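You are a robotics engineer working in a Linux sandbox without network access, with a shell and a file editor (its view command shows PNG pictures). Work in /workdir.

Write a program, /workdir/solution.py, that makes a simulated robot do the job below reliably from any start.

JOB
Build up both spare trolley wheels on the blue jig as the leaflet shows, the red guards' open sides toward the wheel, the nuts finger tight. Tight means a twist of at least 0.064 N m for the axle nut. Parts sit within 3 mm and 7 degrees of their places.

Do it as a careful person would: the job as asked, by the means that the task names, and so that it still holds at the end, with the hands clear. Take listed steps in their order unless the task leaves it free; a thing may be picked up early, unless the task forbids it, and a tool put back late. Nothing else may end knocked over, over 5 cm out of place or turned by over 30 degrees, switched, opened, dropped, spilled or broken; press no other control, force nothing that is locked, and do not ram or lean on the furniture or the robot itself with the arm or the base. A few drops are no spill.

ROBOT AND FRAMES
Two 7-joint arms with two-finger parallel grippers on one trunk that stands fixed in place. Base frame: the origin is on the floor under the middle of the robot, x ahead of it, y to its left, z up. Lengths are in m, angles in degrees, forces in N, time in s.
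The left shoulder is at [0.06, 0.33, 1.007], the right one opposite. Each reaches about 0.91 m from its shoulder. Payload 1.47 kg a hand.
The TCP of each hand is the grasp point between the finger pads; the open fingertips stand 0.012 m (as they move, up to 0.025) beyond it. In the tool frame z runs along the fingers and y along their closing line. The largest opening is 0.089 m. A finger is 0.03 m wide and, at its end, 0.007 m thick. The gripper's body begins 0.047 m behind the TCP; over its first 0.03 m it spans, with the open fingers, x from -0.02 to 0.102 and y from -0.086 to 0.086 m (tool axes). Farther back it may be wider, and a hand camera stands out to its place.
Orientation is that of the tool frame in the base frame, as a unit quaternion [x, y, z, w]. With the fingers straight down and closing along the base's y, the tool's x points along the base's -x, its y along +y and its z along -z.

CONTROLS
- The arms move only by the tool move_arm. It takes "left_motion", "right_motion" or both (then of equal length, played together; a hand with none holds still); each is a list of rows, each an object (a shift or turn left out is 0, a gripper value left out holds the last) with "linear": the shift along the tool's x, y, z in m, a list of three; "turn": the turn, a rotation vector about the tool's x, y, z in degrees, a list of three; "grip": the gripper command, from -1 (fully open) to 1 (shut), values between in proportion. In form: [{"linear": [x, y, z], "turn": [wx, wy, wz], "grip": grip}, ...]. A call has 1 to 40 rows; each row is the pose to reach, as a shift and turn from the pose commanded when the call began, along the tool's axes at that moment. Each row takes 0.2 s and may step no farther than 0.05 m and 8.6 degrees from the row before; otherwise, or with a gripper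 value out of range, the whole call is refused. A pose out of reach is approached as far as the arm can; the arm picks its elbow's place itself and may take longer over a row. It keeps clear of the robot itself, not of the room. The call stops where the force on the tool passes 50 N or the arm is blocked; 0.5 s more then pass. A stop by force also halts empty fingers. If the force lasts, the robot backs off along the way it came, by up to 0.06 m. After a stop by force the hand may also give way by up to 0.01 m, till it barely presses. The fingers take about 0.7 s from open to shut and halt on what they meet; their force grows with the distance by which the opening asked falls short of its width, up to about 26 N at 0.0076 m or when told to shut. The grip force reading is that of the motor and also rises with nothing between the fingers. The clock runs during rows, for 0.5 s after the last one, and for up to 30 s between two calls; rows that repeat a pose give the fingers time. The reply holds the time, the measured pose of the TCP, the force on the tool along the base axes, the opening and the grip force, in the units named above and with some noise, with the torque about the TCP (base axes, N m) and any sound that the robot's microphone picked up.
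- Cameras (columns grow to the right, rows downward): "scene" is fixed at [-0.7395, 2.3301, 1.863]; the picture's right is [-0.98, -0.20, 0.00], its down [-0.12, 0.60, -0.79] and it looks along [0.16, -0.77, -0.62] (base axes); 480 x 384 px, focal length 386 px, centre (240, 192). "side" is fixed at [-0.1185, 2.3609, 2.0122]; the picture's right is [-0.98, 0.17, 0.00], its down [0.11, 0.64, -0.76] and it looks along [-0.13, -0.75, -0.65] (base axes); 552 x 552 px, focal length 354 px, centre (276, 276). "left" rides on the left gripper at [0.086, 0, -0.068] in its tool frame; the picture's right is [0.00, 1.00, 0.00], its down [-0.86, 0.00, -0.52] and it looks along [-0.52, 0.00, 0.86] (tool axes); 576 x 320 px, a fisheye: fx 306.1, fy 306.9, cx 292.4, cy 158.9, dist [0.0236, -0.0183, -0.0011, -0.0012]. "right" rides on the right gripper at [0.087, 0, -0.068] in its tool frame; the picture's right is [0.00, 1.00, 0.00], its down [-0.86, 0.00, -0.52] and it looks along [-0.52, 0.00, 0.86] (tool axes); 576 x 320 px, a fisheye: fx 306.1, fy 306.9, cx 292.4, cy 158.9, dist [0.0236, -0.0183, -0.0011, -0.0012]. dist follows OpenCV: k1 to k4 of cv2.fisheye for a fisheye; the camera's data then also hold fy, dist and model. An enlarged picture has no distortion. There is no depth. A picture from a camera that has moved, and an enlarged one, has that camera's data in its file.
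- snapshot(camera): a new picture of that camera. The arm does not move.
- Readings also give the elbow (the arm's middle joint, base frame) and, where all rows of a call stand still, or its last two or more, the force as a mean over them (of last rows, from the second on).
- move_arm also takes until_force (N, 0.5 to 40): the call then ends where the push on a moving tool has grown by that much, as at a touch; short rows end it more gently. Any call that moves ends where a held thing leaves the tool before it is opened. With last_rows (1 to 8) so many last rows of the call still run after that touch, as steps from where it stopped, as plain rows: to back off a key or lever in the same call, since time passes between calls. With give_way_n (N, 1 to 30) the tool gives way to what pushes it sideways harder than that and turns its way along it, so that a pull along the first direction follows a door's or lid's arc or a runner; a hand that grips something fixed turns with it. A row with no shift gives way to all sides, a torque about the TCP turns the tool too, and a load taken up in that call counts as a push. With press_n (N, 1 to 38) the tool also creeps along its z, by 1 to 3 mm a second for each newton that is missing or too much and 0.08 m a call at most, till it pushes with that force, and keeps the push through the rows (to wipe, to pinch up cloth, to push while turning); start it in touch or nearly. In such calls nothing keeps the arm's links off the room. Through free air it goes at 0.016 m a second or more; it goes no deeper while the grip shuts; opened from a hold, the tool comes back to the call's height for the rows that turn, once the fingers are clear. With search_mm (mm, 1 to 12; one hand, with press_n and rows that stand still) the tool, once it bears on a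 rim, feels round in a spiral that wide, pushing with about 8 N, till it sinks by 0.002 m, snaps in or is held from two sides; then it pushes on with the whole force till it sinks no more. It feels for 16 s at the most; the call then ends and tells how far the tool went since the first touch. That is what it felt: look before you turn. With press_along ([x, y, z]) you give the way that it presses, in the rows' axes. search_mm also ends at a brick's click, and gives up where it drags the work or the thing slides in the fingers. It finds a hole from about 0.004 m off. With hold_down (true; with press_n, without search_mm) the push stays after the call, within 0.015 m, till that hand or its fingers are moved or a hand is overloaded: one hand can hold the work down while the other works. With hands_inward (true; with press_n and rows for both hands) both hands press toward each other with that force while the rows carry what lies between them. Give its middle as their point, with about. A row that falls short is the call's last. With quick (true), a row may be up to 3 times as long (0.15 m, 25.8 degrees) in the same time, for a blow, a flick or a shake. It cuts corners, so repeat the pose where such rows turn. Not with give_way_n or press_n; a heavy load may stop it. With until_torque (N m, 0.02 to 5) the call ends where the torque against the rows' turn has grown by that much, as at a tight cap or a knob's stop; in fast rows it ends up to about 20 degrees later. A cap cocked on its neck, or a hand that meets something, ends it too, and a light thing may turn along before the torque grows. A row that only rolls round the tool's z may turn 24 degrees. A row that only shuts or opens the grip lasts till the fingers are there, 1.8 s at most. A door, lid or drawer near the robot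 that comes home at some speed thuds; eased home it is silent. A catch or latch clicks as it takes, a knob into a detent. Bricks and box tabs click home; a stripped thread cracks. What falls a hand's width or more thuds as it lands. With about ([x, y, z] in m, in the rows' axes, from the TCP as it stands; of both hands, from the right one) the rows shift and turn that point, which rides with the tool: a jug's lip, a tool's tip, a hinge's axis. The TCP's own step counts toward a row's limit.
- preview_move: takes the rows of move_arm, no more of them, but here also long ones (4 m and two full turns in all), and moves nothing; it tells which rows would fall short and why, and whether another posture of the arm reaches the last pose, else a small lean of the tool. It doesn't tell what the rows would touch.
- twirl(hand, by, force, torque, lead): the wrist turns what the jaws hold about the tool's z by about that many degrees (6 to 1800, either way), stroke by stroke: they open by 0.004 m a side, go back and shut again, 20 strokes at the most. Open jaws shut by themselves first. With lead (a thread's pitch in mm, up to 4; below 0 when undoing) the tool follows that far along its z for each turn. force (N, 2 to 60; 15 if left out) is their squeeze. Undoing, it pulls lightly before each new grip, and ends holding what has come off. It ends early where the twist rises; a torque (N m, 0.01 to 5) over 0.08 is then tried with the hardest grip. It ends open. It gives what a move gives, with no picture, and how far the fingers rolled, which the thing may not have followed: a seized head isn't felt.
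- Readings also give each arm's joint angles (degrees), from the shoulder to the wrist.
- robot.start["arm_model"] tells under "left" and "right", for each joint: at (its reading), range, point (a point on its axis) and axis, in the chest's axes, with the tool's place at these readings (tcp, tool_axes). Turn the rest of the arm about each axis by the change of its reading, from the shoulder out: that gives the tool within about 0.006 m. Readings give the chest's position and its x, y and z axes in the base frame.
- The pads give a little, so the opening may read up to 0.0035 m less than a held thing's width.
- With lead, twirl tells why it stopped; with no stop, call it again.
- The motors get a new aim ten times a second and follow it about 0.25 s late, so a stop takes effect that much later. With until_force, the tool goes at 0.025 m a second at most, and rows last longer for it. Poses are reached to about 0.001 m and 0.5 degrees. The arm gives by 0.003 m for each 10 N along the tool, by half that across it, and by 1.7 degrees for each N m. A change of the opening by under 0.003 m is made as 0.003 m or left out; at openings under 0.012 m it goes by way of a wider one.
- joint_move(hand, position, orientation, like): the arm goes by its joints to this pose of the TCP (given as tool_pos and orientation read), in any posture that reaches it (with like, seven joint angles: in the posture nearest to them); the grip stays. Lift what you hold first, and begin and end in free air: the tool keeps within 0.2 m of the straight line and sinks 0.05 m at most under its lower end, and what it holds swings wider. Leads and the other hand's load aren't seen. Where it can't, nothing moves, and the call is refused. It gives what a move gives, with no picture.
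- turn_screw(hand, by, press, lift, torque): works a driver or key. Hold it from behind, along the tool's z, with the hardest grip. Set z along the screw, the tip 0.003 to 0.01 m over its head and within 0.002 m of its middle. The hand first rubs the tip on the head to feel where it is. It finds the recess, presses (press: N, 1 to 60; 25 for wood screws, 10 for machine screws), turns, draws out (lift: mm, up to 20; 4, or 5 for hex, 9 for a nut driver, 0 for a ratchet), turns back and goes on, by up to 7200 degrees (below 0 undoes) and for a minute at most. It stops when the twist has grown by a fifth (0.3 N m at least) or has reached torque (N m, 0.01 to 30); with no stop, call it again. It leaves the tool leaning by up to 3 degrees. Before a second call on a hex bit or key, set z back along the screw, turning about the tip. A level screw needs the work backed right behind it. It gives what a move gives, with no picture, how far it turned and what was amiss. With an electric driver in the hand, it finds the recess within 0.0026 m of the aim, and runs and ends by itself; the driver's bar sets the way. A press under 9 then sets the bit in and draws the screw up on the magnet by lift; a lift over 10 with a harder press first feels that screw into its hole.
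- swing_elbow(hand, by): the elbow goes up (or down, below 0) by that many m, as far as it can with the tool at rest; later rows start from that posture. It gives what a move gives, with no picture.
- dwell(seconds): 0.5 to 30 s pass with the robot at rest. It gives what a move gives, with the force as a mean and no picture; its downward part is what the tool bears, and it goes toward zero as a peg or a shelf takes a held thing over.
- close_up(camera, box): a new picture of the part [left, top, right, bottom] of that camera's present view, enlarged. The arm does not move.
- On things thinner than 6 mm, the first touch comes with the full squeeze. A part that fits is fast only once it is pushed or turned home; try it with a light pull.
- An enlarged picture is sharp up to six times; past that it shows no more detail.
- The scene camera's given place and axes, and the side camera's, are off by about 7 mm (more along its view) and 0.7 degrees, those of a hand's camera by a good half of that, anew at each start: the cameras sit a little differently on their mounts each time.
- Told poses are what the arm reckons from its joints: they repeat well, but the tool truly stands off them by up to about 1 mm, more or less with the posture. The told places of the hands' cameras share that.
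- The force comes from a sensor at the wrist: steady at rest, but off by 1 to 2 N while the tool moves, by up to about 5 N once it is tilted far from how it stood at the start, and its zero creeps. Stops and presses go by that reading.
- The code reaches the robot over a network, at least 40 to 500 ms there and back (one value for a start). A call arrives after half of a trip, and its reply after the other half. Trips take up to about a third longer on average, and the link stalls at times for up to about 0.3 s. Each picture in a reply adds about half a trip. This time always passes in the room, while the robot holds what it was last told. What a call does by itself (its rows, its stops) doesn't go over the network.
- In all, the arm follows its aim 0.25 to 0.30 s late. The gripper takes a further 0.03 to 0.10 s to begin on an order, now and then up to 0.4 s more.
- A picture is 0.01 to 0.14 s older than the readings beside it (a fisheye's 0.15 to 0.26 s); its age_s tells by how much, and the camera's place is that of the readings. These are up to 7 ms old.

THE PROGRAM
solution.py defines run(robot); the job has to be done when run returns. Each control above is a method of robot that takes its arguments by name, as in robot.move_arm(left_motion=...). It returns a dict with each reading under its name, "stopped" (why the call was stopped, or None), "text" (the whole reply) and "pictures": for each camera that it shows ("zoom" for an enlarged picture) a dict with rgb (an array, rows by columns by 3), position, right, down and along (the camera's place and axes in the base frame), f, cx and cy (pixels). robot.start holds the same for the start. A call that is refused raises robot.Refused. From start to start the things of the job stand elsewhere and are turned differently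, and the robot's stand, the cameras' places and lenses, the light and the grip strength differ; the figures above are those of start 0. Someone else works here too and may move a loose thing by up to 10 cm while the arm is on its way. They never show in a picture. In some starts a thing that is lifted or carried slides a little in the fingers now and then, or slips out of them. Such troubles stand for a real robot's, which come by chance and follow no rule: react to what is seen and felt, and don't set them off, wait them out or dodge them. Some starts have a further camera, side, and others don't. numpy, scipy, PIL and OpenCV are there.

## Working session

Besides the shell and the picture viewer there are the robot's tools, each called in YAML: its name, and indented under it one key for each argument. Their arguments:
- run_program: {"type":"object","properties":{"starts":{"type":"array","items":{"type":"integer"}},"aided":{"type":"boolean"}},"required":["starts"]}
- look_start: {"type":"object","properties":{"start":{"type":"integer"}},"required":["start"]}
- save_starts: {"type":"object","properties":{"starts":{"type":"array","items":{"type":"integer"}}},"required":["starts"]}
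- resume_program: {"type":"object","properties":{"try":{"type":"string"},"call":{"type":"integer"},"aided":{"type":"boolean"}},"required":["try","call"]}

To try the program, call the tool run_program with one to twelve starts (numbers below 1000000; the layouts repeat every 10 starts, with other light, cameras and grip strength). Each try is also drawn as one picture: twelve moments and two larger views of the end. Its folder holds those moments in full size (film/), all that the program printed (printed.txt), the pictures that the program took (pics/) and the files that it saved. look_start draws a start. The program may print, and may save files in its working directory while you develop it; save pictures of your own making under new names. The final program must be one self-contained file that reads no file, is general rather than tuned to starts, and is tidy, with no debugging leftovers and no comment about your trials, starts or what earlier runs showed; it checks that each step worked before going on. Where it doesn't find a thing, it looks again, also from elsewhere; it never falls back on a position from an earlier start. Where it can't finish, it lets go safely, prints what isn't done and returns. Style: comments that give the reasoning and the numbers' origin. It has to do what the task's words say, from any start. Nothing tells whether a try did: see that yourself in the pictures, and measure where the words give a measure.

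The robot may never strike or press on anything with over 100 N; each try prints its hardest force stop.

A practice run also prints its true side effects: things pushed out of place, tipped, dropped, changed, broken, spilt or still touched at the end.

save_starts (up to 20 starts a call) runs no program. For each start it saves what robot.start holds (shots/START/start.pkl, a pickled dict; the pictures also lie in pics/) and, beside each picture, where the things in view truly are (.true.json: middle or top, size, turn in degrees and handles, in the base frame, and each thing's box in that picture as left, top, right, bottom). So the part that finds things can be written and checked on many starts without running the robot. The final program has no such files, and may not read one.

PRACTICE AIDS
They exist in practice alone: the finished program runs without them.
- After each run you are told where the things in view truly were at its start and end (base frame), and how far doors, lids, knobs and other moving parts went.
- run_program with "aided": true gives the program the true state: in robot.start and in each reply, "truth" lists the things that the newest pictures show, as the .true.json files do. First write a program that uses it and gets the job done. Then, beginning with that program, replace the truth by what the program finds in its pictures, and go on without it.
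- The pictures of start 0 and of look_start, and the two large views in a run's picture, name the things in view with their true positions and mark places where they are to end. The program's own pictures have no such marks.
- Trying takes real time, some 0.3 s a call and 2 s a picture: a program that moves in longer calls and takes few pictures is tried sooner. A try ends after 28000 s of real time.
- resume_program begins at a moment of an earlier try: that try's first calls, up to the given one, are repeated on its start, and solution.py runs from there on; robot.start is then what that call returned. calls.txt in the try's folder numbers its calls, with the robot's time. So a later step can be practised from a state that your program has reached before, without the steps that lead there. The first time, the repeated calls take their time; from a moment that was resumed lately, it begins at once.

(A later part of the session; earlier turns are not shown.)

```bash
cd /workdir && ls -la src scratch runs && cat build.sh
```

```text
runs:
total 108
drwxr-xr-x 27 agent agent 4096 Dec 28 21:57 .
drwxr-xr-x  9 agent agent 4096 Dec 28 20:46 ..
drwxr-xr-x  3 agent agent 4096 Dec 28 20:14 002_start1
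drwxr-xr-x  4 agent agent 4096 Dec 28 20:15 003_start0
drwxr-xr-x  4 agent agent 4096 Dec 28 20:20 004_start0
drwxr-xr-x  4 agent agent 4096 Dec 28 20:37 005_start0
drwxr-xr-x  4 agent agent 4096 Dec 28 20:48 006_start0
drwxr-xr-x  4 agent agent 4096 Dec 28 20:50 007_start0
drwxr-xr-x  4 agent agent 4096 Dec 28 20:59 008_start0
drwxr-xr-x  4 agent agent 4096 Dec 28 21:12 009_start0
drwxr-xr-x  4 agent agent 4096 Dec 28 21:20 011_start0
drwxr-xr-x  4 agent agent 4096 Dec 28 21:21 011_start1
drwxr-xr-x  4 agent agent 4096 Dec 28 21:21 011_start2
drwxr-xr-x  4 agent agent 4096 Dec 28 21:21 011_start3
drwxr-xr-x  4 agent agent 4096 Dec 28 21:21 011_start4
drwxr-xr-x  4 agent agent 4096 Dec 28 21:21 011_start5
drwxr-xr-x  4 agent agent 4096 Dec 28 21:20 011_start6
drwxr-xr-x  4 agent agent 4096 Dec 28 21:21 011_start7
drwxr-xr-x  4 agent agent 4096 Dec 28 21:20 011_start8
drwxr-xr-x  4 agent agent 4096 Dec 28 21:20 011_start9
drwxr-xr-x  4 agent agent 4096 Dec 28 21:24 012_start6
drwxr-xr-x  4 agent agent 4096 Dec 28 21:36 013_start7
drwxr-xr-x  4 agent agent 4096 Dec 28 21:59 014_start12
drwxr-xr-x  4 agent agent 4096 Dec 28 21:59 014_start14
drwxr-xr-x  4 agent agent 4096 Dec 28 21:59 014_start19
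drwxr-xr-x  4 agent agent 4096 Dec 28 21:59 014_start26
drwxr-xr-x  4 agent agent 4096 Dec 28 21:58 014_start35

scratch:
total 9076
drwxr-xr-x 2 agent agent    4096 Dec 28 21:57 .
drwxr-xr-x 9 agent agent    4096 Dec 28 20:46 ..
-rw-r--r-- 1 agent agent 1686260 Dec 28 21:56 a.png
-rw-r--r-- 1 agent agent 2483593 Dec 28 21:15 b.png
-rw-r--r-- 1 agent agent    1718 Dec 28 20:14 base.py
-rw-r--r-- 1 agent agent    2072 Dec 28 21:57 dev.py
-rw-r--r-- 1 agent agent    1499 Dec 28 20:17 geo.py
-rw-r--r-- 1 agent agent    1230 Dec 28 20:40 lib.py
-rw-r--r-- 1 agent agent 2516340 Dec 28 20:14 m0.png
-rw-r--r-- 1 agent agent 2481647 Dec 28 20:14 m5.png
-rw-r--r-- 1 agent agent     979 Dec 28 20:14 mont.py
-rw-r--r-- 1 agent agent     573 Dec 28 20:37 mont2.py
-rw-r--r-- 1 agent agent    1029 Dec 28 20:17 t1.py
-rw-r--r-- 1 agent agent    1216 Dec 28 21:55 t10.py
-rw-r--r-- 1 agent agent    2804 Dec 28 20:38 t2.py
-rw-r--r-- 1 agent agent     535 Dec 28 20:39 t3.py
-rw-r--r-- 1 agent agent    1149 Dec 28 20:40 t4.py
-rw-r--r-- 1 agent agent    3289 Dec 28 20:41 t5.py
-rw-r--r-- 1 agent agent    3255 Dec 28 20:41 t6.py
-rw-r--r-- 1 agent agent     941 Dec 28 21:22 t7.py
-rw-r--r-- 1 agent agent     528 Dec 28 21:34 t8.py
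-rw-r--r-- 1 agent agent     516 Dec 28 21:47 t9.py
-rw-r--r-- 1 agent agent    1597 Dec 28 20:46 x1.py
-rw-r--r-- 1 agent agent    3954 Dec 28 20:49 x2.py
-rw-r--r-- 1 agent agent    4705 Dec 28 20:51 x3.py
-rw-r--r-- 1 agent agent    5044 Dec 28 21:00 x4.py
-rw-r--r-- 1 agent agent     946 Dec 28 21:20 x5.py
-rw-r--r-- 1 agent agent    1560 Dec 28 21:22 x6.py
-rw-r--r-- 1 agent agent     638 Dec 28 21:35 x7.py
-rw-r--r-- 1 agent agent    1401 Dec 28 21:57 x8.py
-rw-r--r-- 1 agent agent    3598 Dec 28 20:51 xcommon.py

src:
total 52
drwxr-xr-x 2 agent agent  4096 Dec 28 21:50 .
drwxr-xr-x 9 agent agent  4096 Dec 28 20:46 ..
-rw-r--r-- 1 agent agent   900 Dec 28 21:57 a_head.py
-rw-r--r-- 1 agent agent 13334 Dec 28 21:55 b_view.py
-rw-r--r-- 1 agent agent  1419 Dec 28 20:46 c_shapes.py
-rw-r--r-- 1 agent agent  9821 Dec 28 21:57 d_arm.py
-rw-r--r-- 1 agent agent  4377 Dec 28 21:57 e_plan.py
#!/bin/bash
cd /workdir
if [ "$1" = dev ]; then cat src/*.py scratch/dev.py > solution.py
elif [ -n "$1" ]; then cat src/*.py $1 scratch/dev.py > solution.py
else cat src/*.py > solution.py; fi
python3 -m py_compile solution.py
```

```bash
cd /workdir && cat src/a_head.py src/b_view.py src/c_shapes.py
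```

```text
import collections
import functools
import itertools

import cv2
import numpy as np
from scipy import ndimage
from scipy.optimize import least_squares
from scipy.spatial.transform import Rotation

MM = 0.001
UP = np.array([0.0, 0.0, 1.0])
BENCH = 0.74  # a first guess of the bench's height, for looking only: every part's height is measured


def rot(vector):
    """Rotation matrix of a rotation vector in radians."""
    return Rotation.from_rotvec(vector).as_matrix()


def rot_z(degrees):
    return rot(UP * np.radians(degrees))


def unit(v):
    return v / np.maximum(np.linalg.norm(v, axis=-1, keepdims=True), 1e-12)


def wrap(angle, period=360.0):
    return (angle + period / 2) % period - period / 2


def at_height(point, z):
    return np.array([point[0], point[1], z])


def apart(a, b):
    """Distance of two points in plan."""
    return float(np.hypot(a[0] - b[0], a[1] - b[1]))


# ---------------------------------------------------------------- pictures

MAP_BORDER = 260  # pixels: the farthest that an outline is shifted over a picture


class View:
    """A picture with its camera's place and axes (columns: right, down, along)."""

    def __init__(self, picture, place, axes, blind=()):
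        self.rgb = picture["rgb"]
        self.focal = np.array([picture["f"], picture.get("fy", picture["f"])])
        self.centre = np.array([picture["cx"], picture["cy"]])
        self.dist = picture.get("dist")
        self.place, self.axes = place, axes
        self.blind = blind  # boxes (centre, axes, half sizes) that hide things: the fingers

    def _bend(self, angle):
        return 1 + sum(k * angle ** (2 * i + 2) for i, k in enumerate(self.dist))

    def project(self, points):
        q = (np.asarray(points) - self.place) @ self.axes
        if self.dist is None:
            return q[..., :2] / np.maximum(q[..., 2:], 1e-6) * self.focal + self.centre
        off_axis = np.maximum(np.hypot(q[..., 0], q[..., 1]), 1e-12)
        angle = np.minimum(np.arctan2(off_axis, q[..., 2]), 1.4)
        return q[..., :2] * (angle * self._bend(angle) / off_axis)[..., None] * self.focal + self.centre

    def rays(self, pixels):
        m = (np.asarray(pixels, float) - self.centre) / self.focal
        depth = np.ones(m.shape[:-1])
        if self.dist is not None:
            bent = angle = np.maximum(np.linalg.norm(m, axis=-1), 1e-9)
            for _ in range(8):
                angle = bent / self._bend(angle)
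            depth = bent / np.tan(angle)
        return unit(np.concatenate([m, depth[..., None]], -1)) @ self.axes.T

    def on_level(self, pixels, z):
        d = self.rays(pixels)
        return self.place + d * ((z - self.place[2]) / d[..., 2:])

    def shows(self, points, margin=3):
        """Which points lie in the picture and are not behind a finger."""
        uv = self.project(points)
        seen = ((uv > margin) & (uv < np.array(self.rgb.shape[1::-1]) - 1 - margin)).all(-1)
        for centre, axes, half in self.blind:
            eye, d = (self.place - centre) @ axes, (points - self.place) @ axes
            d = np.where(abs(d) < 1e-9, 1e-9, d)
            a, b = (-half - eye) / d, (half - eye) / d
            enter, leave = np.minimum(a, b).max(-1), np.maximum(a, b).min(-1)
            seen &= ~((enter < leave) & (enter < 1) & (leave > 0))
        return seen

    def colours(self, points):
        return pick_pixels(self.rgb.astype(np.float32), self.project(points))

    def blurred_slopes(self, blur):
        """Colour gradients along columns and rows, in units of the picture's grain.

        The square root evens out the contrast of dark and bright parts."""
        tone = cv2.GaussianBlur(np.sqrt(self.rgb.astype(np.float32) + 4), (0, 0), blur)
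        du, dv = (cv2.Sobel(tone, -1, a, 1 - a) / 8 for a in (1, 0))
        grain = np.median(np.sqrt((du ** 2 + dv ** 2).sum(-1))) + 0.003
        return du / grain, dv / grain

    def slopes(self):
        return self.blurred_slopes(1.0)

    def edge_maps(self):
        """For each of 12 directions, how clearly an edge crosses it at each pixel (0 to 1)."""
        du, dv = self.blurred_slopes(1.5)
        uu, uv, vv = (du * du).sum(-1), (du * dv).sum(-1), (dv * dv).sum(-1)
        power = uu + vv + 1e-9
        weight = np.sqrt(power) / (np.sqrt(power) + 4.0)
        shares = [(uu * np.cos(a) ** 2 + uv * np.sin(2 * a) + vv * np.sin(a) ** 2) / power
                  for a in np.arange(12) * np.pi / 12]
        return [np.pad((weight * share ** 3).astype(np.float32), MAP_BORDER) for share in shares]


def pick_pixels(image, uv):
    """Interpolated picture values at an array of pixel places."""
    flat = uv.reshape(-1, 2)
    planes = np.moveaxis(np.atleast_3d(image), -1, 0)
    values = [ndimage.map_coordinates(p, flat.T[::-1], order=1, mode="nearest") for p in planes]
    return np.stack(values, -1).reshape(uv.shape[:-1] + (-1,))


# ---------------------------------------------------------------- edge models

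def hex_radius(x, y):
    """Half the width across flats of the hexagon through (x, y); its flats face the x axis."""
    return np.maximum(abs(x), abs(x) * 0.5 + abs(y) * np.sqrt(0.75))


class Shape:
    """A part as its edges, in mm about its own z axis, from its foot.

    Each body is a closed outline of (radius, height) corners.  A third entry "hex" makes that
    corner a hexagon of this half width across flats; "plain" marks a corner that shows no edge."""

    def __init__(self, *bodies):
        self.bodies = [[(c[0] * MM, c[1] * MM, c[2] if len(c) > 2 else "round") for c in b] for b in bodies]
        self.radius = max(c[0] for b in self.bodies for c in b)
        self.height = max(c[1] for b in self.bodies for c in b)
        self.six_sided = any(c[2] == "hex" for b in self.bodies for c in b)

    def contains(self, p):
        radii = {False: np.hypot(p[..., 0], p[..., 1]), True: hex_radius(p[..., 0], p[..., 1])}
        z, solid = p[..., 2], False
        for body in self.bodies:
            odd = np.zeros(z.shape, bool)  # crossings of the outline on the way outward
            for (r0, z0, k0), (r1, z1, k1) in zip(body, body[1:] + body[:1]):
                if z0 != z1:
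                    wall = r0 + (z - z0) * (r1 - r0) / (z1 - z0)
                    odd ^= ((z0 > z) != (z1 > z)) & (radii[k0 == k1 == "hex"] < wall)
            solid = solid | odd
        return solid

    def edges(self, eye, pitch):
        """Points and directions, every pitch or so, of the edges in sight from eye."""
        runs = []

        def line(a, b):
            n = int(np.linalg.norm(b - a) / pitch) + 1
            runs.append((a + (b - a) * ((np.arange(n) + 0.5) / n)[:, None], np.tile(unit(b - a), (n, 1))))

        def around(r, z, angle):
            return np.stack([r * np.cos(angle), r * np.sin(angle), np.full_like(angle, z)], -1)

        corners = np.radians(np.arange(30.0, 391.0, 60.0))
        for body in self.bodies:
            for (r, z, kind), (r1, z1, kind1) in zip(body, body[1:] + body[:1]):
                if kind == "hex":
                    ring = around(r / np.sqrt(0.75), z, corners)
                    for a, b in zip(ring, ring[1:]):
                        line(a, b)
                        if kind1 == "hex" and z1 != z:
                            line(a, at_height(a, z1))
                elif kind == "round" and r > 0:
                    angle = np.linspace(0, 2 * np.pi, int(2 * np.pi * r / pitch) + 6, endpoint=False)
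                    runs.append((around(r, z, angle), around(1.0, 0.0, angle + np.pi / 2)))
                if "hex" not in (kind, kind1) and r == r1 > 0 and z1 > z and np.hypot(*eye[:2]) > r:
                    grazing = np.arctan2(eye[1], eye[0]) + np.arccos(r / np.hypot(*eye[:2])) * np.array([-1, 1])
                    for a in around(r, z, grazing):
                        line(a, at_height(a, z1))
        points, tangents = (np.concatenate(x) for x in zip(*runs))
        steps = np.geomspace(0.2 * MM, 2 * self.radius + self.height, 40)
        hidden = self.contains(points[:, None] + unit(eye - points)[:, None] * steps[:, None]).any(1)
        return points[~hidden], tangents[~hidden]


def outline(view, shape, place, axes, gap=5.0):
    """The shape's edges that the view shows, gap pixels apart: own points and picture normals."""
    pitch = gap * np.linalg.norm(place - view.place) / view.focal[0]
    points, tangents = shape.edges((view.place - place) @ axes, pitch)
    keep = view.shows(points @ axes.T + place)
    points, tangents = points[keep], tangents[keep]
    along = unit(view.project((points + 1e-5 * tangents) @ axes.T + place) - view.project(points @ axes.T + place))
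    return points, along[:, ::-1] * [1, -1]


def slide_over(view, shape, place, axes, reach):
    """Shift the shape's outline over the picture by up to reach (m); best place and its score."""
    points, normals = outline(view, shape, place, axes)
    if len(points) < 12:
        return place, 0.0
    maps = view.edge_maps
    span = min(int(reach * view.focal[0] / np.linalg.norm(place - view.place)) + 2, MAP_BORDER)
    uv = np.rint(view.project(points @ axes.T + place)).astype(int) + MAP_BORDER - span
    ways = np.rint(np.arctan2(normals[:, 1], normals[:, 0]) / np.pi * len(maps)).astype(int) % len(maps)
    score = sum(maps[w][v:v + 2 * span + 1, u:u + 2 * span + 1] for (u, v), w in zip(uv, ways)) / len(uv)
    dv, du = np.unravel_index(score.argmax(), score.shape)
    middle = points.mean(0) @ axes.T + place
    return place + view.on_level(view.project(middle) + [du - span, dv - span], middle[2]) - middle, score.max()


def nearest_edges(view, uv, normals, span):
    """The picture's edge within span pixels along each normal: its offset and clearness (0 to 1)."""
    t = np.arange(-span - 0.5, span + 0.51, 0.5)
    du, dv = (pick_pixels(g, uv[:, None] + normals[:, None] * t[:, None]) for g in view.slopes)
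    nu, nv = normals[:, None, :1], normals[:, None, 1:]
    across, along = np.linalg.norm(du * nu + dv * nv, axis=-1), np.linalg.norm(dv * nu - du * nv, axis=-1)
    mid = across[:, 1:-1]
    peak = (mid >= across[:, :-2]) & (mid > across[:, 2:]) & (along[:, 1:-1] < 0.5 * mid)
    clear = peak * mid ** 2 / (mid ** 2 + 4.0 ** 2)
    rows, k = np.arange(len(uv)), (clear * np.exp(-(t[1:-1] / span) ** 2)).argmax(1)
    a, b, c = (across[rows, k + i] for i in range(3))
    return t[k + 1] + 0.25 * np.clip((a - c) / np.minimum(a - 2 * b + c, -1e-9), -2, 2), clear[rows, k]


class Fit:
    """Where a shape was found: its foot, its axes and the share of its edges that the picture bears out."""

    def __init__(self, shape, place, axes, support=0.0):
        self.shape, self.place, self.axes, self.support = shape, place, axes, support

    @property
    def yaw(self):
        return float(np.degrees(np.arctan2(self.axes[1, 0], self.axes[0, 0])))

    @property
    def tilt(self):
        return float(np.degrees(np.arccos(np.clip(self.axes[2, 2], -1, 1))))

    @property
    def middle(self):
        return self.place + self.axes[:, 2] * self.shape.height / 2

    @property
    def top(self):
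        return self.place + self.axes[:, 2] * self.shape.height

    def moved(self, shift=0.0, turn=np.eye(3)):
        """The same shifted, and turned about its middle."""
        return Fit(self.shape, self.middle + turn @ (self.place - self.middle) + shift, turn @ self.axes, self.support)


def refine(views, guess, slack, start=None):
    """Draw a shape's edges onto those of the pictures, beginning at the place start.

    The result is held to the guess within the slack: sideways and in height (m), and in tilt (degrees)."""
    shape, tilt = guess.shape, np.radians(slack[2])
    slack = np.array([slack[0], slack[0], slack[1], tilt, tilt, float(shape.six_sided)]) + 1e-9
    x, support = np.r_[np.zeros(3) if start is None else start - guess.place, np.zeros(3)], 0.0

    def pose(x):
        return guess.place + x[:3], guess.axes @ rot(x[3:])

    def pixels(view, points, x):
        place, axes = pose(x)
        return view.project(points @ axes.T + place)

    for span in (4, 3, 2, 2):
        slopes, offsets, clears = [], [], []
        for view in views:
            points, normals = outline(view, shape, *pose(x), gap=3.0)
            if len(points):
                uv = pixels(view, points, x)
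                offset, clear = nearest_edges(view, uv, normals, span)
                slopes.append(np.stack([((pixels(view, points, x + d) - uv) * normals).sum(1) / 1e-6
                                        for d in np.eye(6) * 1e-6], 1))
                offsets.append(offset)
                clears.append(clear)
        if sum(map(len, offsets)) < 12:
            return Fit(shape, guess.place, guess.axes)
        slope, offset, clear = np.concatenate(slopes), np.concatenate(offsets), np.concatenate(clears)
        miss = np.zeros_like(offset)
        for _ in range(6):
            # Errors of neighbouring points go together, so all of them count as some 30 of half a pixel.
            weight = clear / (1 + (miss / (0.3 * span)) ** 2) ** 2 * 120 / len(offset)
            step = np.linalg.solve((slope.T * weight) @ slope + np.diag(slack ** -2.0),
                                   slope.T @ (weight * offset) - x / slack ** 2)
            miss = offset - slope @ step
        x, support = x + step, float(np.mean(clear * (abs(miss) < 1.0)))
    return Fit(shape, *pose(x), support)


def locate(view, guesses, reach, slack):
    """Find a shape in one picture, within reach (m) of the best of these guesses."""
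    trials = [slide_over(view, g.shape, g.place, g.axes, reach) + (g,) for g in guesses]
    place, _, guess = max(trials, key=lambda trial: trial[1])
    place, _ = slide_over(view, guess.shape, place, guess.axes, min(reach, 2 * MM))
    return refine([view], guess, slack, place)


def variants(fit, rises=(0,), spins=(0,), along=UP):
    """Guesses round a fit: raised by so many mm (moving in the direction along), and spun by so many degrees."""
    return [fit.moved(along / along[2] * rise * MM, rot(fit.axes[:, 2] * np.radians(spin)))
            for rise in rises for spin in (spins if fit.shape.six_sided else (0,))]

# ---------------------------------------------------------------- the parts
# Sizes in mm, measured in enlarged pictures from several sides (M8 bolt, 608 bearing).

def turned_over(body, height):
    return [(c[0], height - c[1]) + tuple(c[2:]) for c in reversed(body)]


_GUARD = [(4.2, 0.6), (4.8, 0), (25, 0), (26, 1), (26, 9), (23.75, 9), (23.75, 2), (7, 2), (7, 3), (4.8, 3),
          (4.2, 2.4)]
_WHEEL_TOP = [(45, 19.5), (42, 24, "plain"), (35, 24), (32, 24), (32, 15), (14.5, 15), (14.5, 24), (12.15, 24),
              (11.2, 23), (11.2, 17), (7.3, 17), (6.5, 16.2)]
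_TIP = [(4, 39.9), (3, 42.2), (0, 42.2)]

BOLT = Shape([(0, 0), (6.5, 0, "hex"), (6.5, 4.9, "hex"), (0, 4.9)], [(0, 4.9), (4, 4.9, "plain"), (4, 28)] + _TIP)
BOLT_END = Shape([(0, 35.5), (4, 35.5, "plain")] + _TIP)
GUARD_UP = Shape(_GUARD)
GUARD_DOWN = Shape(turned_over(_GUARD, 9))
BEARING = Shape([(4.2, 0, "plain"), (11, 0, "plain"), (11, 6.5), (10.5, 7), (9.9, 7), (9.4, 6.5), (6.2, 6.5),
                 (5.7, 7), (4.7, 7), (4.2, 6.5)])
SPACER = Shape([(4.2, 0, "plain"), (6.2, 0.3), (6.2, 9.5), (5.7, 10), (4.7, 10), (4.2, 9.4)])
NUT = Shape([(4.25, 0, "plain"), (6.5, 0, "hex"), (6.5, 6.4, "hex"), (4.25, 6.4)])
WHEEL = Shape([(6.5, 0, "plain"), (42, 0, "plain"), (45, 4.5)] + _WHEEL_TOP)
SOCKET = Shape([(0, 0), (15.5, 0, "plain"), (15.5, 9.5, "plain"), (15.1, 10), (6.72, 10, "hex"), (6.72, 5, "plain"),
                (0, 5)])
```

```bash
cd /workdir && cat src/d_arm.py src/e_plan.py
```

```text
# ---------------------------------------------------------------- the arms

class Trouble(Exception):
    """A step did not go as planned."""


class Slipped(Trouble):
    """The held part is gone from the fingers."""


def hand_axes(heading, lean):
    """Fingers down, their tips leaning by lean toward heading; the camera is on that side.

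    So the wrist is in the middle of its range, and a leaning hand has its camera on top."""
    return rot_z(heading) @ rot([0, -np.radians(lean), 0]) @ np.diag([1.0, -1.0, -1.0])


def finger_length(opening):
    """How far the fingertips stand beyond the TCP: they swing on 55 mm links (fitted to touches)."""
    return np.sqrt(0.055 ** 2 - (opening / 2 - 0.009) ** 2) - 0.0298


def grip_for(opening):
    return float(np.clip(1 - (opening + 0.0008) / 0.045, -1, 1))


@functools.lru_cache
def hand_points(opening):
    """Points on the hand's outside in the tool frame, read off pictures of one hand taken by the other."""
    def grid(x, y, z):
        return np.array(list(itertools.product(x, y, z)))

    pad, tip, wide = opening / 2, finger_length(opening), np.linspace(-1, 1, 9)
    knuckle = np.linspace([0, pad + 0.018, tip - 0.042], [0, 0.052 + 0.39 * opening, -0.042], 6)
    half = np.vstack([grid(0.015 * wide, [pad, pad + 0.004, pad + 0.007], tip - np.arange(0, 0.04, 0.005)),
                      grid([-0.008, 0, 0.008], [pad + 0.013], tip - np.arange(0.012, 0.04, 0.005)),
                      knuckle + [0.007, 0, 0], knuckle - [0.007, 0, 0],
                      grid(0.027 * wide, np.linspace(0, 0.05, 7), [-0.037]),  # body
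                      grid([-0.036, 0.036], [0, 0.025, 0.05], [-0.08, -0.11, -0.14, -0.17]),
                      grid([-0.059], [0, 0.01, 0.02], [-0.074, -0.087, -0.1, -0.113]),  # box on its back
                      grid([0.07, 0.09, 0.107], [0, 0.015], [-0.062, -0.08, -0.098])])  # camera
    return np.vstack([half, half * [1, -1, 1]])


class Arm:
    """One arm with its camera.  It keeps track of the commanded pose, which rows start from."""

    def __init__(self, robot, side):
        self.robot, self.side, self.reply = robot, side, robot.start
        self.outward = 1 if side == "left" else -1  # the sign of y on this arm's side
        self.shoulder = np.array(robot.start["chest position"]) + robot.start["arm_model"][side]["point"][0]
        self.lens = robot.start["pictures"][side]
        place, axes = self.told_camera(self.lens)
        self.mount = self.axes.T @ (place - self.place), self.axes.T @ axes
        self.mount_error = np.zeros(6)  # shift and turn of the true camera, in the told one's axes
        self.pads_middle = 0.0  # where along the tool's y the fingers really meet
        self.at_rest = False
        self.restart_aim()

    def read(self, name):
        return np.array(self.reply[f"{self.side}_{name}"])

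    @property
    def place(self):
        return self.read("tool_pos")

    @property
    def axes(self):
        return Rotation.from_quat(self.read("orientation")).as_matrix()

    @property
    def opening(self):
        return float(self.read("opening"))

    def heading_to(self, point):
        return float(np.degrees(np.arctan2(point[1] - self.shoulder[1], point[0] - self.shoulder[0])))

    def wrist(self, place, axes):
        """The wrist's middle: by arm_model 0.247 m behind the TCP and 0.076 m off the tool's axis."""
        behind = place - 0.247 * axes[:, 2]
        inward = self.shoulder - behind
        return behind + 0.076 * unit(inward - axes[:, 2] * (inward @ axes[:, 2]))

    def spare_reach(self, place, axes):
        """How far the elbow is from straight; upper arm and forearm span 0.649 m."""
        return 0.649 - np.linalg.norm(self.wrist(place, axes) - self.shoulder)

    # -- moving

    def restart_aim(self):
        self.aim, self.aim_axes, self.aim_count = self.place, self.axes, 1

    def take(self, reply):
        self.reply = reply
        self.restart_aim()
        return reply

    def play(self, poses, grip=None, **options):
        """Run through poses, a row each; True if a touch that was asked for ended it."""
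        self.at_rest = False
        for first in range(0, len(poses), 40):
            part = poses[first:first + 40]
            rows = [{"linear": (self.aim_axes.T @ (place - self.aim)).tolist(),
                     "turn": Rotation.from_matrix(self.aim_axes.T @ axes).as_rotvec(degrees=True).tolist(),
                     **({} if grip is None else {"grip": grip})} for place, axes in part]
            self.reply = self.robot.move_arm(**{self.side + "_motion": rows}, **options)
            self.aim, self.aim_axes = part[-1]
            stop = self.reply["stopped"] or ""
            if stop or "press_n" in options or np.linalg.norm(self.place - self.aim) > 3 * MM:
                self.restart_aim()
            else:
                # Each pose is reached with a chance error of some 0.3 mm: average these out of the aim.
                self.aim_count = min(self.aim_count + 1, 6)
                self.aim = self.aim + (self.place - self.aim) / self.aim_count
                turn = Rotation.from_matrix(self.axes @ self.aim_axes.T).as_rotvec()
                self.aim_axes = rot(turn / self.aim_count) @ self.aim_axes
            if "left the tool" in stop:
                raise Slipped("the part slipped out of the fingers")
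            if stop and not options:
                raise Trouble(f"the {self.side} arm met something")
            if stop:
                return True
        return False

    def go(self, *targets, step=0.03, rest=2, **options):
        """Straight lines through targets (place, axes); rest rows let the arm and its camera settle."""
        poses, (place, axes) = [], (self.aim, self.aim_axes)
        for goal, goal_axes in targets:
            turn = Rotation.from_matrix(goal_axes @ axes.T).as_rotvec()
            count = int(max(np.linalg.norm(goal - place) / step, np.degrees(np.linalg.norm(turn)) / 8)) + 1
            poses += [(place + (goal - place) * k / count, rot(turn * k / count) @ axes) for k in range(1, count + 1)]
            place, axes = goal, goal_axes
        return self.play(poses + poses[-1:] * rest, **options)

    def shift(self, by, **options):
        return self.go((self.aim + by, self.aim_axes), **options)

    def travel(self, place, axes, height, **options):
        """Up to height (of the TCP), across, and down to the pose."""
        ends = [(at_height(self.aim, height), self.aim_axes)] if self.aim[2] < height else []
        ends += [(at_height(place, height), axes)] if place[2] < height else []
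        self.go(*ends, (place, axes), **options)
        if np.linalg.norm(self.place - place) > 5 * MM:
            raise Trouble(f"the {self.side} arm fell short")

    def lower(self, depth, force, step=1.2 * MM):
        """Straight down until a touch; True if there was one.  The arm goes on for 0.25 s after it, so
        at 6 mm/s and its stiffness of 3.3 N/mm the push grows by 5 N more at most."""
        return self.shift(-UP * depth, step=step, rest=0, until_force=force)

    def set_fingers(self, opening):
        self.play([(self.aim, self.aim_axes)] * 2, grip=grip_for(opening))

    def rest(self, first_move=False):
        """To the rest pose, high and to the arm's own side, in a posture with the elbow swung inward.

        That keeps the forearm off the wall; along rows the elbow wanders, so it is set anew here."""
        place, axes = at_height(self.shoulder + [0.5, -0.05 * self.outward, 0], 1.0), hand_axes(0, 0)
        if self.at_rest:
            return
        if not first_move:
            self.travel(place, axes, BENCH + 0.13, rest=0)
        self.take(self.robot.joint_move(hand=self.side, position=place.tolist(),
                                        orientation=Rotation.from_matrix(axes).as_quat().tolist(),
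                                        like=[-25 * self.outward, 5, 20 * self.outward, 110, 0, 70, -5 * self.outward]))
        self.at_rest = True

    # -- looking

    @staticmethod
    def told_camera(picture):
        u, _, v = np.linalg.svd(np.array([picture["right"], picture["down"], picture["along"]], float).T)
        return np.array(picture["position"], float), u @ v

    def finger_boxes(self):
        """The fingers as boxes, with 1 mm to spare: 7 mm thick at the end, 12 mm from 20 mm behind it."""
        boxes, tip = [], finger_length(self.opening)
        for sign, (back, thick) in itertools.product((-1, 1), ((0.0, 0.007), (0.02, 0.012))):
            middle = [0, self.pads_middle + sign * (self.opening + thick + MM) / 2, tip - back - 0.04]
            boxes.append((self.place + self.axes @ middle, self.axes, np.array([0.016, thick / 2 + MM, 0.041])))
        return boxes

    def view_of(self, picture, told=None):
        place, axes = told or self.told_camera(picture)
        return View(picture, place + axes @ self.mount_error[:3], axes @ rot(self.mount_error[3:]), self.finger_boxes())

    def wide_view(self):
        return self.view_of(self.robot.snapshot(camera=self.side)["pictures"][self.side])

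    def close_picture(self, point, radius):
        """An enlarged picture of what lies within radius of point; 96 px is the sixfold one."""
        view = self.view_of(self.lens, (self.place + self.axes @ self.mount[0], self.axes @ self.mount[1]))
        size = np.array(view.rgb.shape[1::-1])
        half = int(np.clip(radius / np.linalg.norm(point - view.place) * view.focal[0], 48, size.min() / 2))
        u, v = np.clip(view.project(point), half, size - half).astype(int).tolist()
        return self.robot.close_up(camera=self.side, box=[u - half, v - half, u + half, v + half])["pictures"]["zoom"]

    def close_view(self, point, radius):
        return self.view_of(self.close_picture(point, radius))

# ---------------------------------------------------------------- the bench from above

WALL_GAP = 0.04  # from the bench's right edge to the wall beside it (felt with the hand)


class Plan:
    """A wide picture redrawn as a map of the bench, 1 mm to the pixel; rows run along x, columns along y."""

    def __init__(self, view):
        self.corner = at_height(view.place - [0.24, 0.34, 0], BENCH + 0.01)
        self.points = self.corner + np.moveaxis(np.mgrid[:480, :680, :1][..., 0], 0, -1) * MM
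        self.seen = view.shows(self.points)
        uv = view.project(self.points).astype(np.float32)
        self.tone = np.log(cv2.GaussianBlur(cv2.remap(view.rgb, uv, None, cv2.INTER_LINEAR), (0, 0), 1.3) + 8.0)
        # The top is the bluest large thing in view, whatever the colour cast.  In these logarithms grey
        # lies 0.45 below it and the boards' wood 1.3.
        blueness = self.tone[..., 2] - self.tone[..., 0]
        blueness -= np.percentile(blueness[self.seen & (self.points[..., 0] > 0.52)], 80)
        blue = self.seen & (blueness > -0.17)
        wood = self.seen & (blueness < -0.9) & (self.tone[..., 0] - self.tone[..., 1] < 0.6)
        labels, _ = ndimage.label(ndimage.binary_opening(blue, iterations=2))
        self.blue = labels == np.argmax([0, *np.bincount(labels.ravel())[1:]])
        self.top = self.blue | ndimage.binary_opening(wood, iterations=5)
        hull = cv2.convexHull(np.argwhere(self.top)[:, ::-1].astype(np.int32))
        # The leaflet, with its pictures of parts, has no top beyond it; things on the bench do.
        beyond = ndimage.maximum_filter1d(np.cumsum(self.top[::-1], 0)[::-1], 61, axis=1) > 0
        self.on_bench = self.seen & beyond & (cv2.fillConvexPoly(np.zeros_like(labels), hull, 1) > 0)

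    def right_edge(self):
        """The y at which the top ends on the right; fingers hide that edge in some rows."""
        return self.corner[1] + np.percentile(self.top.argmax(1)[self.top.any(1)], 25) * MM

    def peaks(self, score, least, spacing):
        top = (score == ndimage.maximum_filter(score, spacing)) & (score > least) & self.on_bench
        return list(self.points[top][np.argsort(-score[top])])

    def ring(self, image, radius, count):
        """The image shifted in count directions by radius pixels."""
        for angle in np.arange(count) * 2 * np.pi / count:
            shift = np.float32([[1, 0, radius * np.cos(angle)], [0, 1, radius * np.sin(angle)]])
            yield cv2.warpAffine(image, shift, image.shape[1::-1], borderMode=cv2.BORDER_REPLICATE)

    def red_discs(self):
        red = (self.tone[..., 0] - self.tone[..., 1] > 0.6) & self.seen
        depth = ndimage.distance_transform_edt(ndimage.binary_fill_holes(red))
        return self.peaks(ndimage.gaussian_filter(depth, 2), 12, 41)

    def dark_rings(self):
        """Tyres: dark all round at 39 mm from the middle, in contrast to the rim inside and the bench outside."""
        grey = self.tone.mean(-1).astype(np.float32)
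        steps = [np.minimum(inner, outer) - tyre for inner, tyre, outer in
                 zip(*(self.ring(grey, radius, 16) for radius in (27, 39, 56)))]
        return self.peaks(ndimage.gaussian_filter(np.percentile(steps, 35, axis=0), 1.5), 0.15, 61)

    def specks(self):
        """Small things: their colour is found nowhere on a ring round them, unlike that of an edge or corner.

        Shadows change brightness more than hue, so brightness counts for less."""
        colour = (self.tone - 0.65 * self.tone.mean(-1, keepdims=True)).astype(np.float32)
        radii, least = (17, 32), 0.06
        score = np.max([np.min([np.linalg.norm(colour - other, axis=-1) for other in self.ring(colour, radius, 24)], 0)
                        for radius in radii], 0)
        # 24 directions can miss a thin edge; at the peaks alone the whole rings are cheap to check.
        angles = np.arange(400) * np.pi / 200
        rings = np.multiply.outer([0, *radii], np.stack([np.cos(angles), np.sin(angles)], -1))
        found = []
        for spot in self.peaks(ndimage.gaussian_filter(score, 1.5), least, 11):
            own, *around = pick_pixels(colour, rings + (spot - self.corner)[1::-1] / MM)
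            if np.linalg.norm(around - own, axis=-1).min(1).max() > least and all(apart(spot, f) > 0.016 for f in found):
                found.append(spot)
        return found
```

```bash
cd /workdir && cat scratch/dev.py scratch/lib.py scratch/x8.py scratch/t10.py scratch/mont2.py
```

```text
# ======== development hooks
import pickle as _pk
np.set_printoptions(suppress=True,linewidth=200)
_n=[0]
_print=print
def print(*a,**k):
    with open("log.txt","a") as f: _print(*a,file=f)
    if a and str(a[0]).startswith(("RES","Not done","Done")): _print(*a)
def dbg(view,items,name,P=None):
    im=view.rgb.copy()
    for f,col in zip(items,[(0,255,0),(255,0,255),(0,255,255),(255,255,0)]*5):
        p,n=outline(view,f.shape,f.place,f.axes,6)
        for u,w in np.rint(view.project(p@f.axes.T+f.place)).astype(int): im[w:w+2,u:u+2]=col
        print('   fit',name,(f.place*1000).round(2),'yaw %.1f tilt %.1f sup %.2f'%(f.yaw,f.tilt,f.support))
    _n[0]+=1; cv2.imwrite('d%03d_%s.jpg'%(_n[0],name),im[:,:,::-1])
class _Spy:
    def __init__(s,r):
        s._r=r; s.start=dict(r.start); s.Refused=r.Refused; s.n=0
        if 'arm_model' not in s.start or 'left' not in s.start.get('pictures',{}):
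            print('resumed',list(s.start)[:3])
            s.start.update(r.dwell(seconds=0.5))
            s.start['arm_model']={'left':{'point':[[0.06,0.33,0]]},'right':{'point':[[0.06,-0.33,0]]}}
            s.start['pictures']={h:r.snapshot(camera=h)['pictures'][h] for h in('left','right')}
    def __getattr__(s,k):
        def call(**kw):
            r=getattr(s._r,k)(**kw); s.n+=1
            if 't' in r:
                h=kw.get('hand') or ('left' if 'left_motion' in kw else 'right')
                opt={a:b for a,b in kw.items() if not a.endswith('_motion') and a not in('hand','position','orientation','like')}
                extra=[l for l in r['text'].split('\n') if not l.startswith(('t:','left_','right_','chest','right joints','left joints'))]
                if 'leant' in r['text']: print('RES LEANT',s.n,extra)
                print('#%d t%.0f %s %s %s'%(s.n,r['t'],k,h,opt or ''),r[h+'_tool_pos'],'F',r[h+'_force'],'op',r[h+'_opening'],'g',r[h+'_grasp_force'],'J',np.rint(r[h+'_joint angles']).astype(int),'E%.3f'%r[h+'_elbow'][1],' '.join(extra)[:260])
            return r
        return call
_run=run
def run(robot):
    _run(_Spy(robot))
import glob,os,pickle,sys
_d=os.path.dirname(os.path.abspath(__file__))
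for _f in sorted(glob.glob(_d+'/../src/*.py')): exec(compile(open(_f).read(),_f,'exec'))
np.set_printoptions(suppress=True,linewidth=170)
def told(c):
    u,_,vt=np.linalg.svd(np.array([c['right'],c['down'],c['along']],float).T); return np.array(c['position'],float),u@vt
def mkview(c,X=np.zeros(6),blind=()):
    C,R=told(c); return View(c,C+R@X[:3],R@rot(X[3:6]),blind)
def overlay(v,shape,f,col=(0,255,0),im=None,gap=5):
    im=v.rgb.copy() if im is None else im
    p,n=outline(v,shape,f.place,f.axes,gap)
    for u,w in np.rint(v.project(p@f.axes.T+f.place)).astype(int): im[w,u]=col
    return im
def crop(v,im,P,h=150):
    u,w=np.rint(v.project(P)).astype(int); im=np.pad(im,((h,h),(h,h),(0,0))); u=np.clip(u,0,im.shape[1]-2*h);w=np.clip(w,0,im.shape[0]-2*h); return im[w:w+2*h,u:u+2*h]
def sheet(ims,cols,name='a.png',scale=1):
    ims=list(ims)
    while len(ims)%cols: ims.append(np.zeros_like(ims[0]))
    a=np.vstack([np.hstack(ims[i:i+cols]) for i in range(0,len(ims),cols)])
    if scale!=1: a=cv2.resize(a,None,fx=scale,fy=scale,interpolation=cv2.INTER_AREA if scale<1 else cv2.INTER_CUBIC)
    cv2.imwrite(os.path.join(_d,name),a[:,:,::-1])
import pickle
def run(robot):
    L,R=Arm(robot,'left'),Arm(robot,'right')
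    L.rest(True);R.rest(True); log=[]; T={}
    for a,ys in ((R,(-0.30,-0.10)),(L,(0.08,0.26))):
        for x,y,lean in ((0.76,ys[0],31),(0.64,ys[0],14),(0.64,ys[1],14),(0.76,ys[1],31)):
            ax=hand_axes(0,lean)
            a.go((np.array([x,y,1.10])-ax@a.mount[0],ax),step=0.04)
            r=robot.snapshot(camera=a.side); v=a.view_of(r['pictures'][a.side]); p=Plan(v)
            for t in r.get('truth') or []: T[tuple(t['centre'])]=t
            big=[('red',s) for s in p.red_discs()]+[('ring',s) for s in p.dark_rings()]
            spots=big+[('speck',s) for s in p.specks() if a is R and all(apart(s,b)>(0.04 if k=='red' else 0.055) for k,b in big)]
            pics=[];items=[]
            for k,s in spots:
                inc=np.degrees(np.arccos(-unit(s-v.place)[2]))
                if inc>42: continue
                ok=[i for i,pic in enumerate(pics) if k=='speck' and a.view_of(pic).shows(s[None],130)[0]]
                if not ok: pics.append(a.close_picture(s,0.06 if k=='ring' else 0.04)); ok=[len(pics)-1]
                items.append((k,s,ok[0],inc))
            log.append(dict(pic=r['pictures'][a.side],blind=a.finger_boxes(),pics=pics,items=items))
        a.rest()
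    pickle.dump((log,list(T.values())),open('log.pkl','wb'))
    print('RES',[(len(e['items']),len(e['pics'])) for e in log])
from lib import *
import time
ims=[]
for s in range(10):
    log=pickle.load(open(f'../runs/011_start{s}/log.pkl','rb'))
    T={}
    for e in log:
        for t in e['truth'] or []: T[tuple(t['centre'])]=t['name']
    hits={k:0 for k in T}; n=[];edges=[]
    for k,e in enumerate(log):
        v=mkview(e['pic'],blind=e['blind']); t=time.time(); p=Plan(v)
        c=p.red_discs(),p.dark_rings(),p.specks(); n.append(tuple(map(len,c))); edges.append(float(round(p.right_edge(),3)))
        for q,name in T.items():
            cc=c[0] if 'guard' in name else c[1] if 'wheel' in name else c[2]
            u=v.on_level(v.project(np.array(q)),0.75)
            hits[q]+=any(apart(u,x)<0.016 for x in cc)
        if (s,k) in ((4,1),(9,1),(9,2),(5,7),(7,2),(1,4),(2,1),(6,2),(0,6)):
            im=np.clip(np.exp(p.tone)-8,0,255).astype(np.uint8); im[~p.on_bench]//=2
            for cc,col,r in zip(c,((0,255,0),(255,255,0),(255,0,255)),(26,45,10)):
                for x in cc: cv2.circle(im,tuple(np.rint((x-p.corner)[1::-1]*1000).astype(int).tolist()),r,col,2)
            ims.append(im[::-1,::-1])
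    print(s,round(time.time()-t,1),n,edges[:4],[(T[q][:7],h) for q,h in hits.items() if h<2])
sheet(ims,3,scale=0.8)
import sys,cv2,numpy as np,glob,os
out,cols,sz=sys.argv[1],int(sys.argv[2]),int(sys.argv[3]); fs=sys.argv[4:]
ims=[]
for f in fs:
    a=cv2.imread(f); s=sz/max(a.shape[:2]); a=cv2.resize(a,None,fx=s,fy=s,interpolation=cv2.INTER_AREA)
    cv2.putText(a,os.path.basename(f)[:-4][:28],(4,14),0,0.45,(0,255,255),1); ims.append(a)
H=max(i.shape[0] for i in ims)
ims=[cv2.copyMakeBorder(i,0,H-i.shape[0],0,sz-i.shape[1],0) for i in ims]
while len(ims)%cols: ims.append(np.zeros_like(ims[0]))
cv2.imwrite(out,np.vstack([np.hstack(ims[i:i+cols]) for i in range(0,len(ims),cols)]))
```

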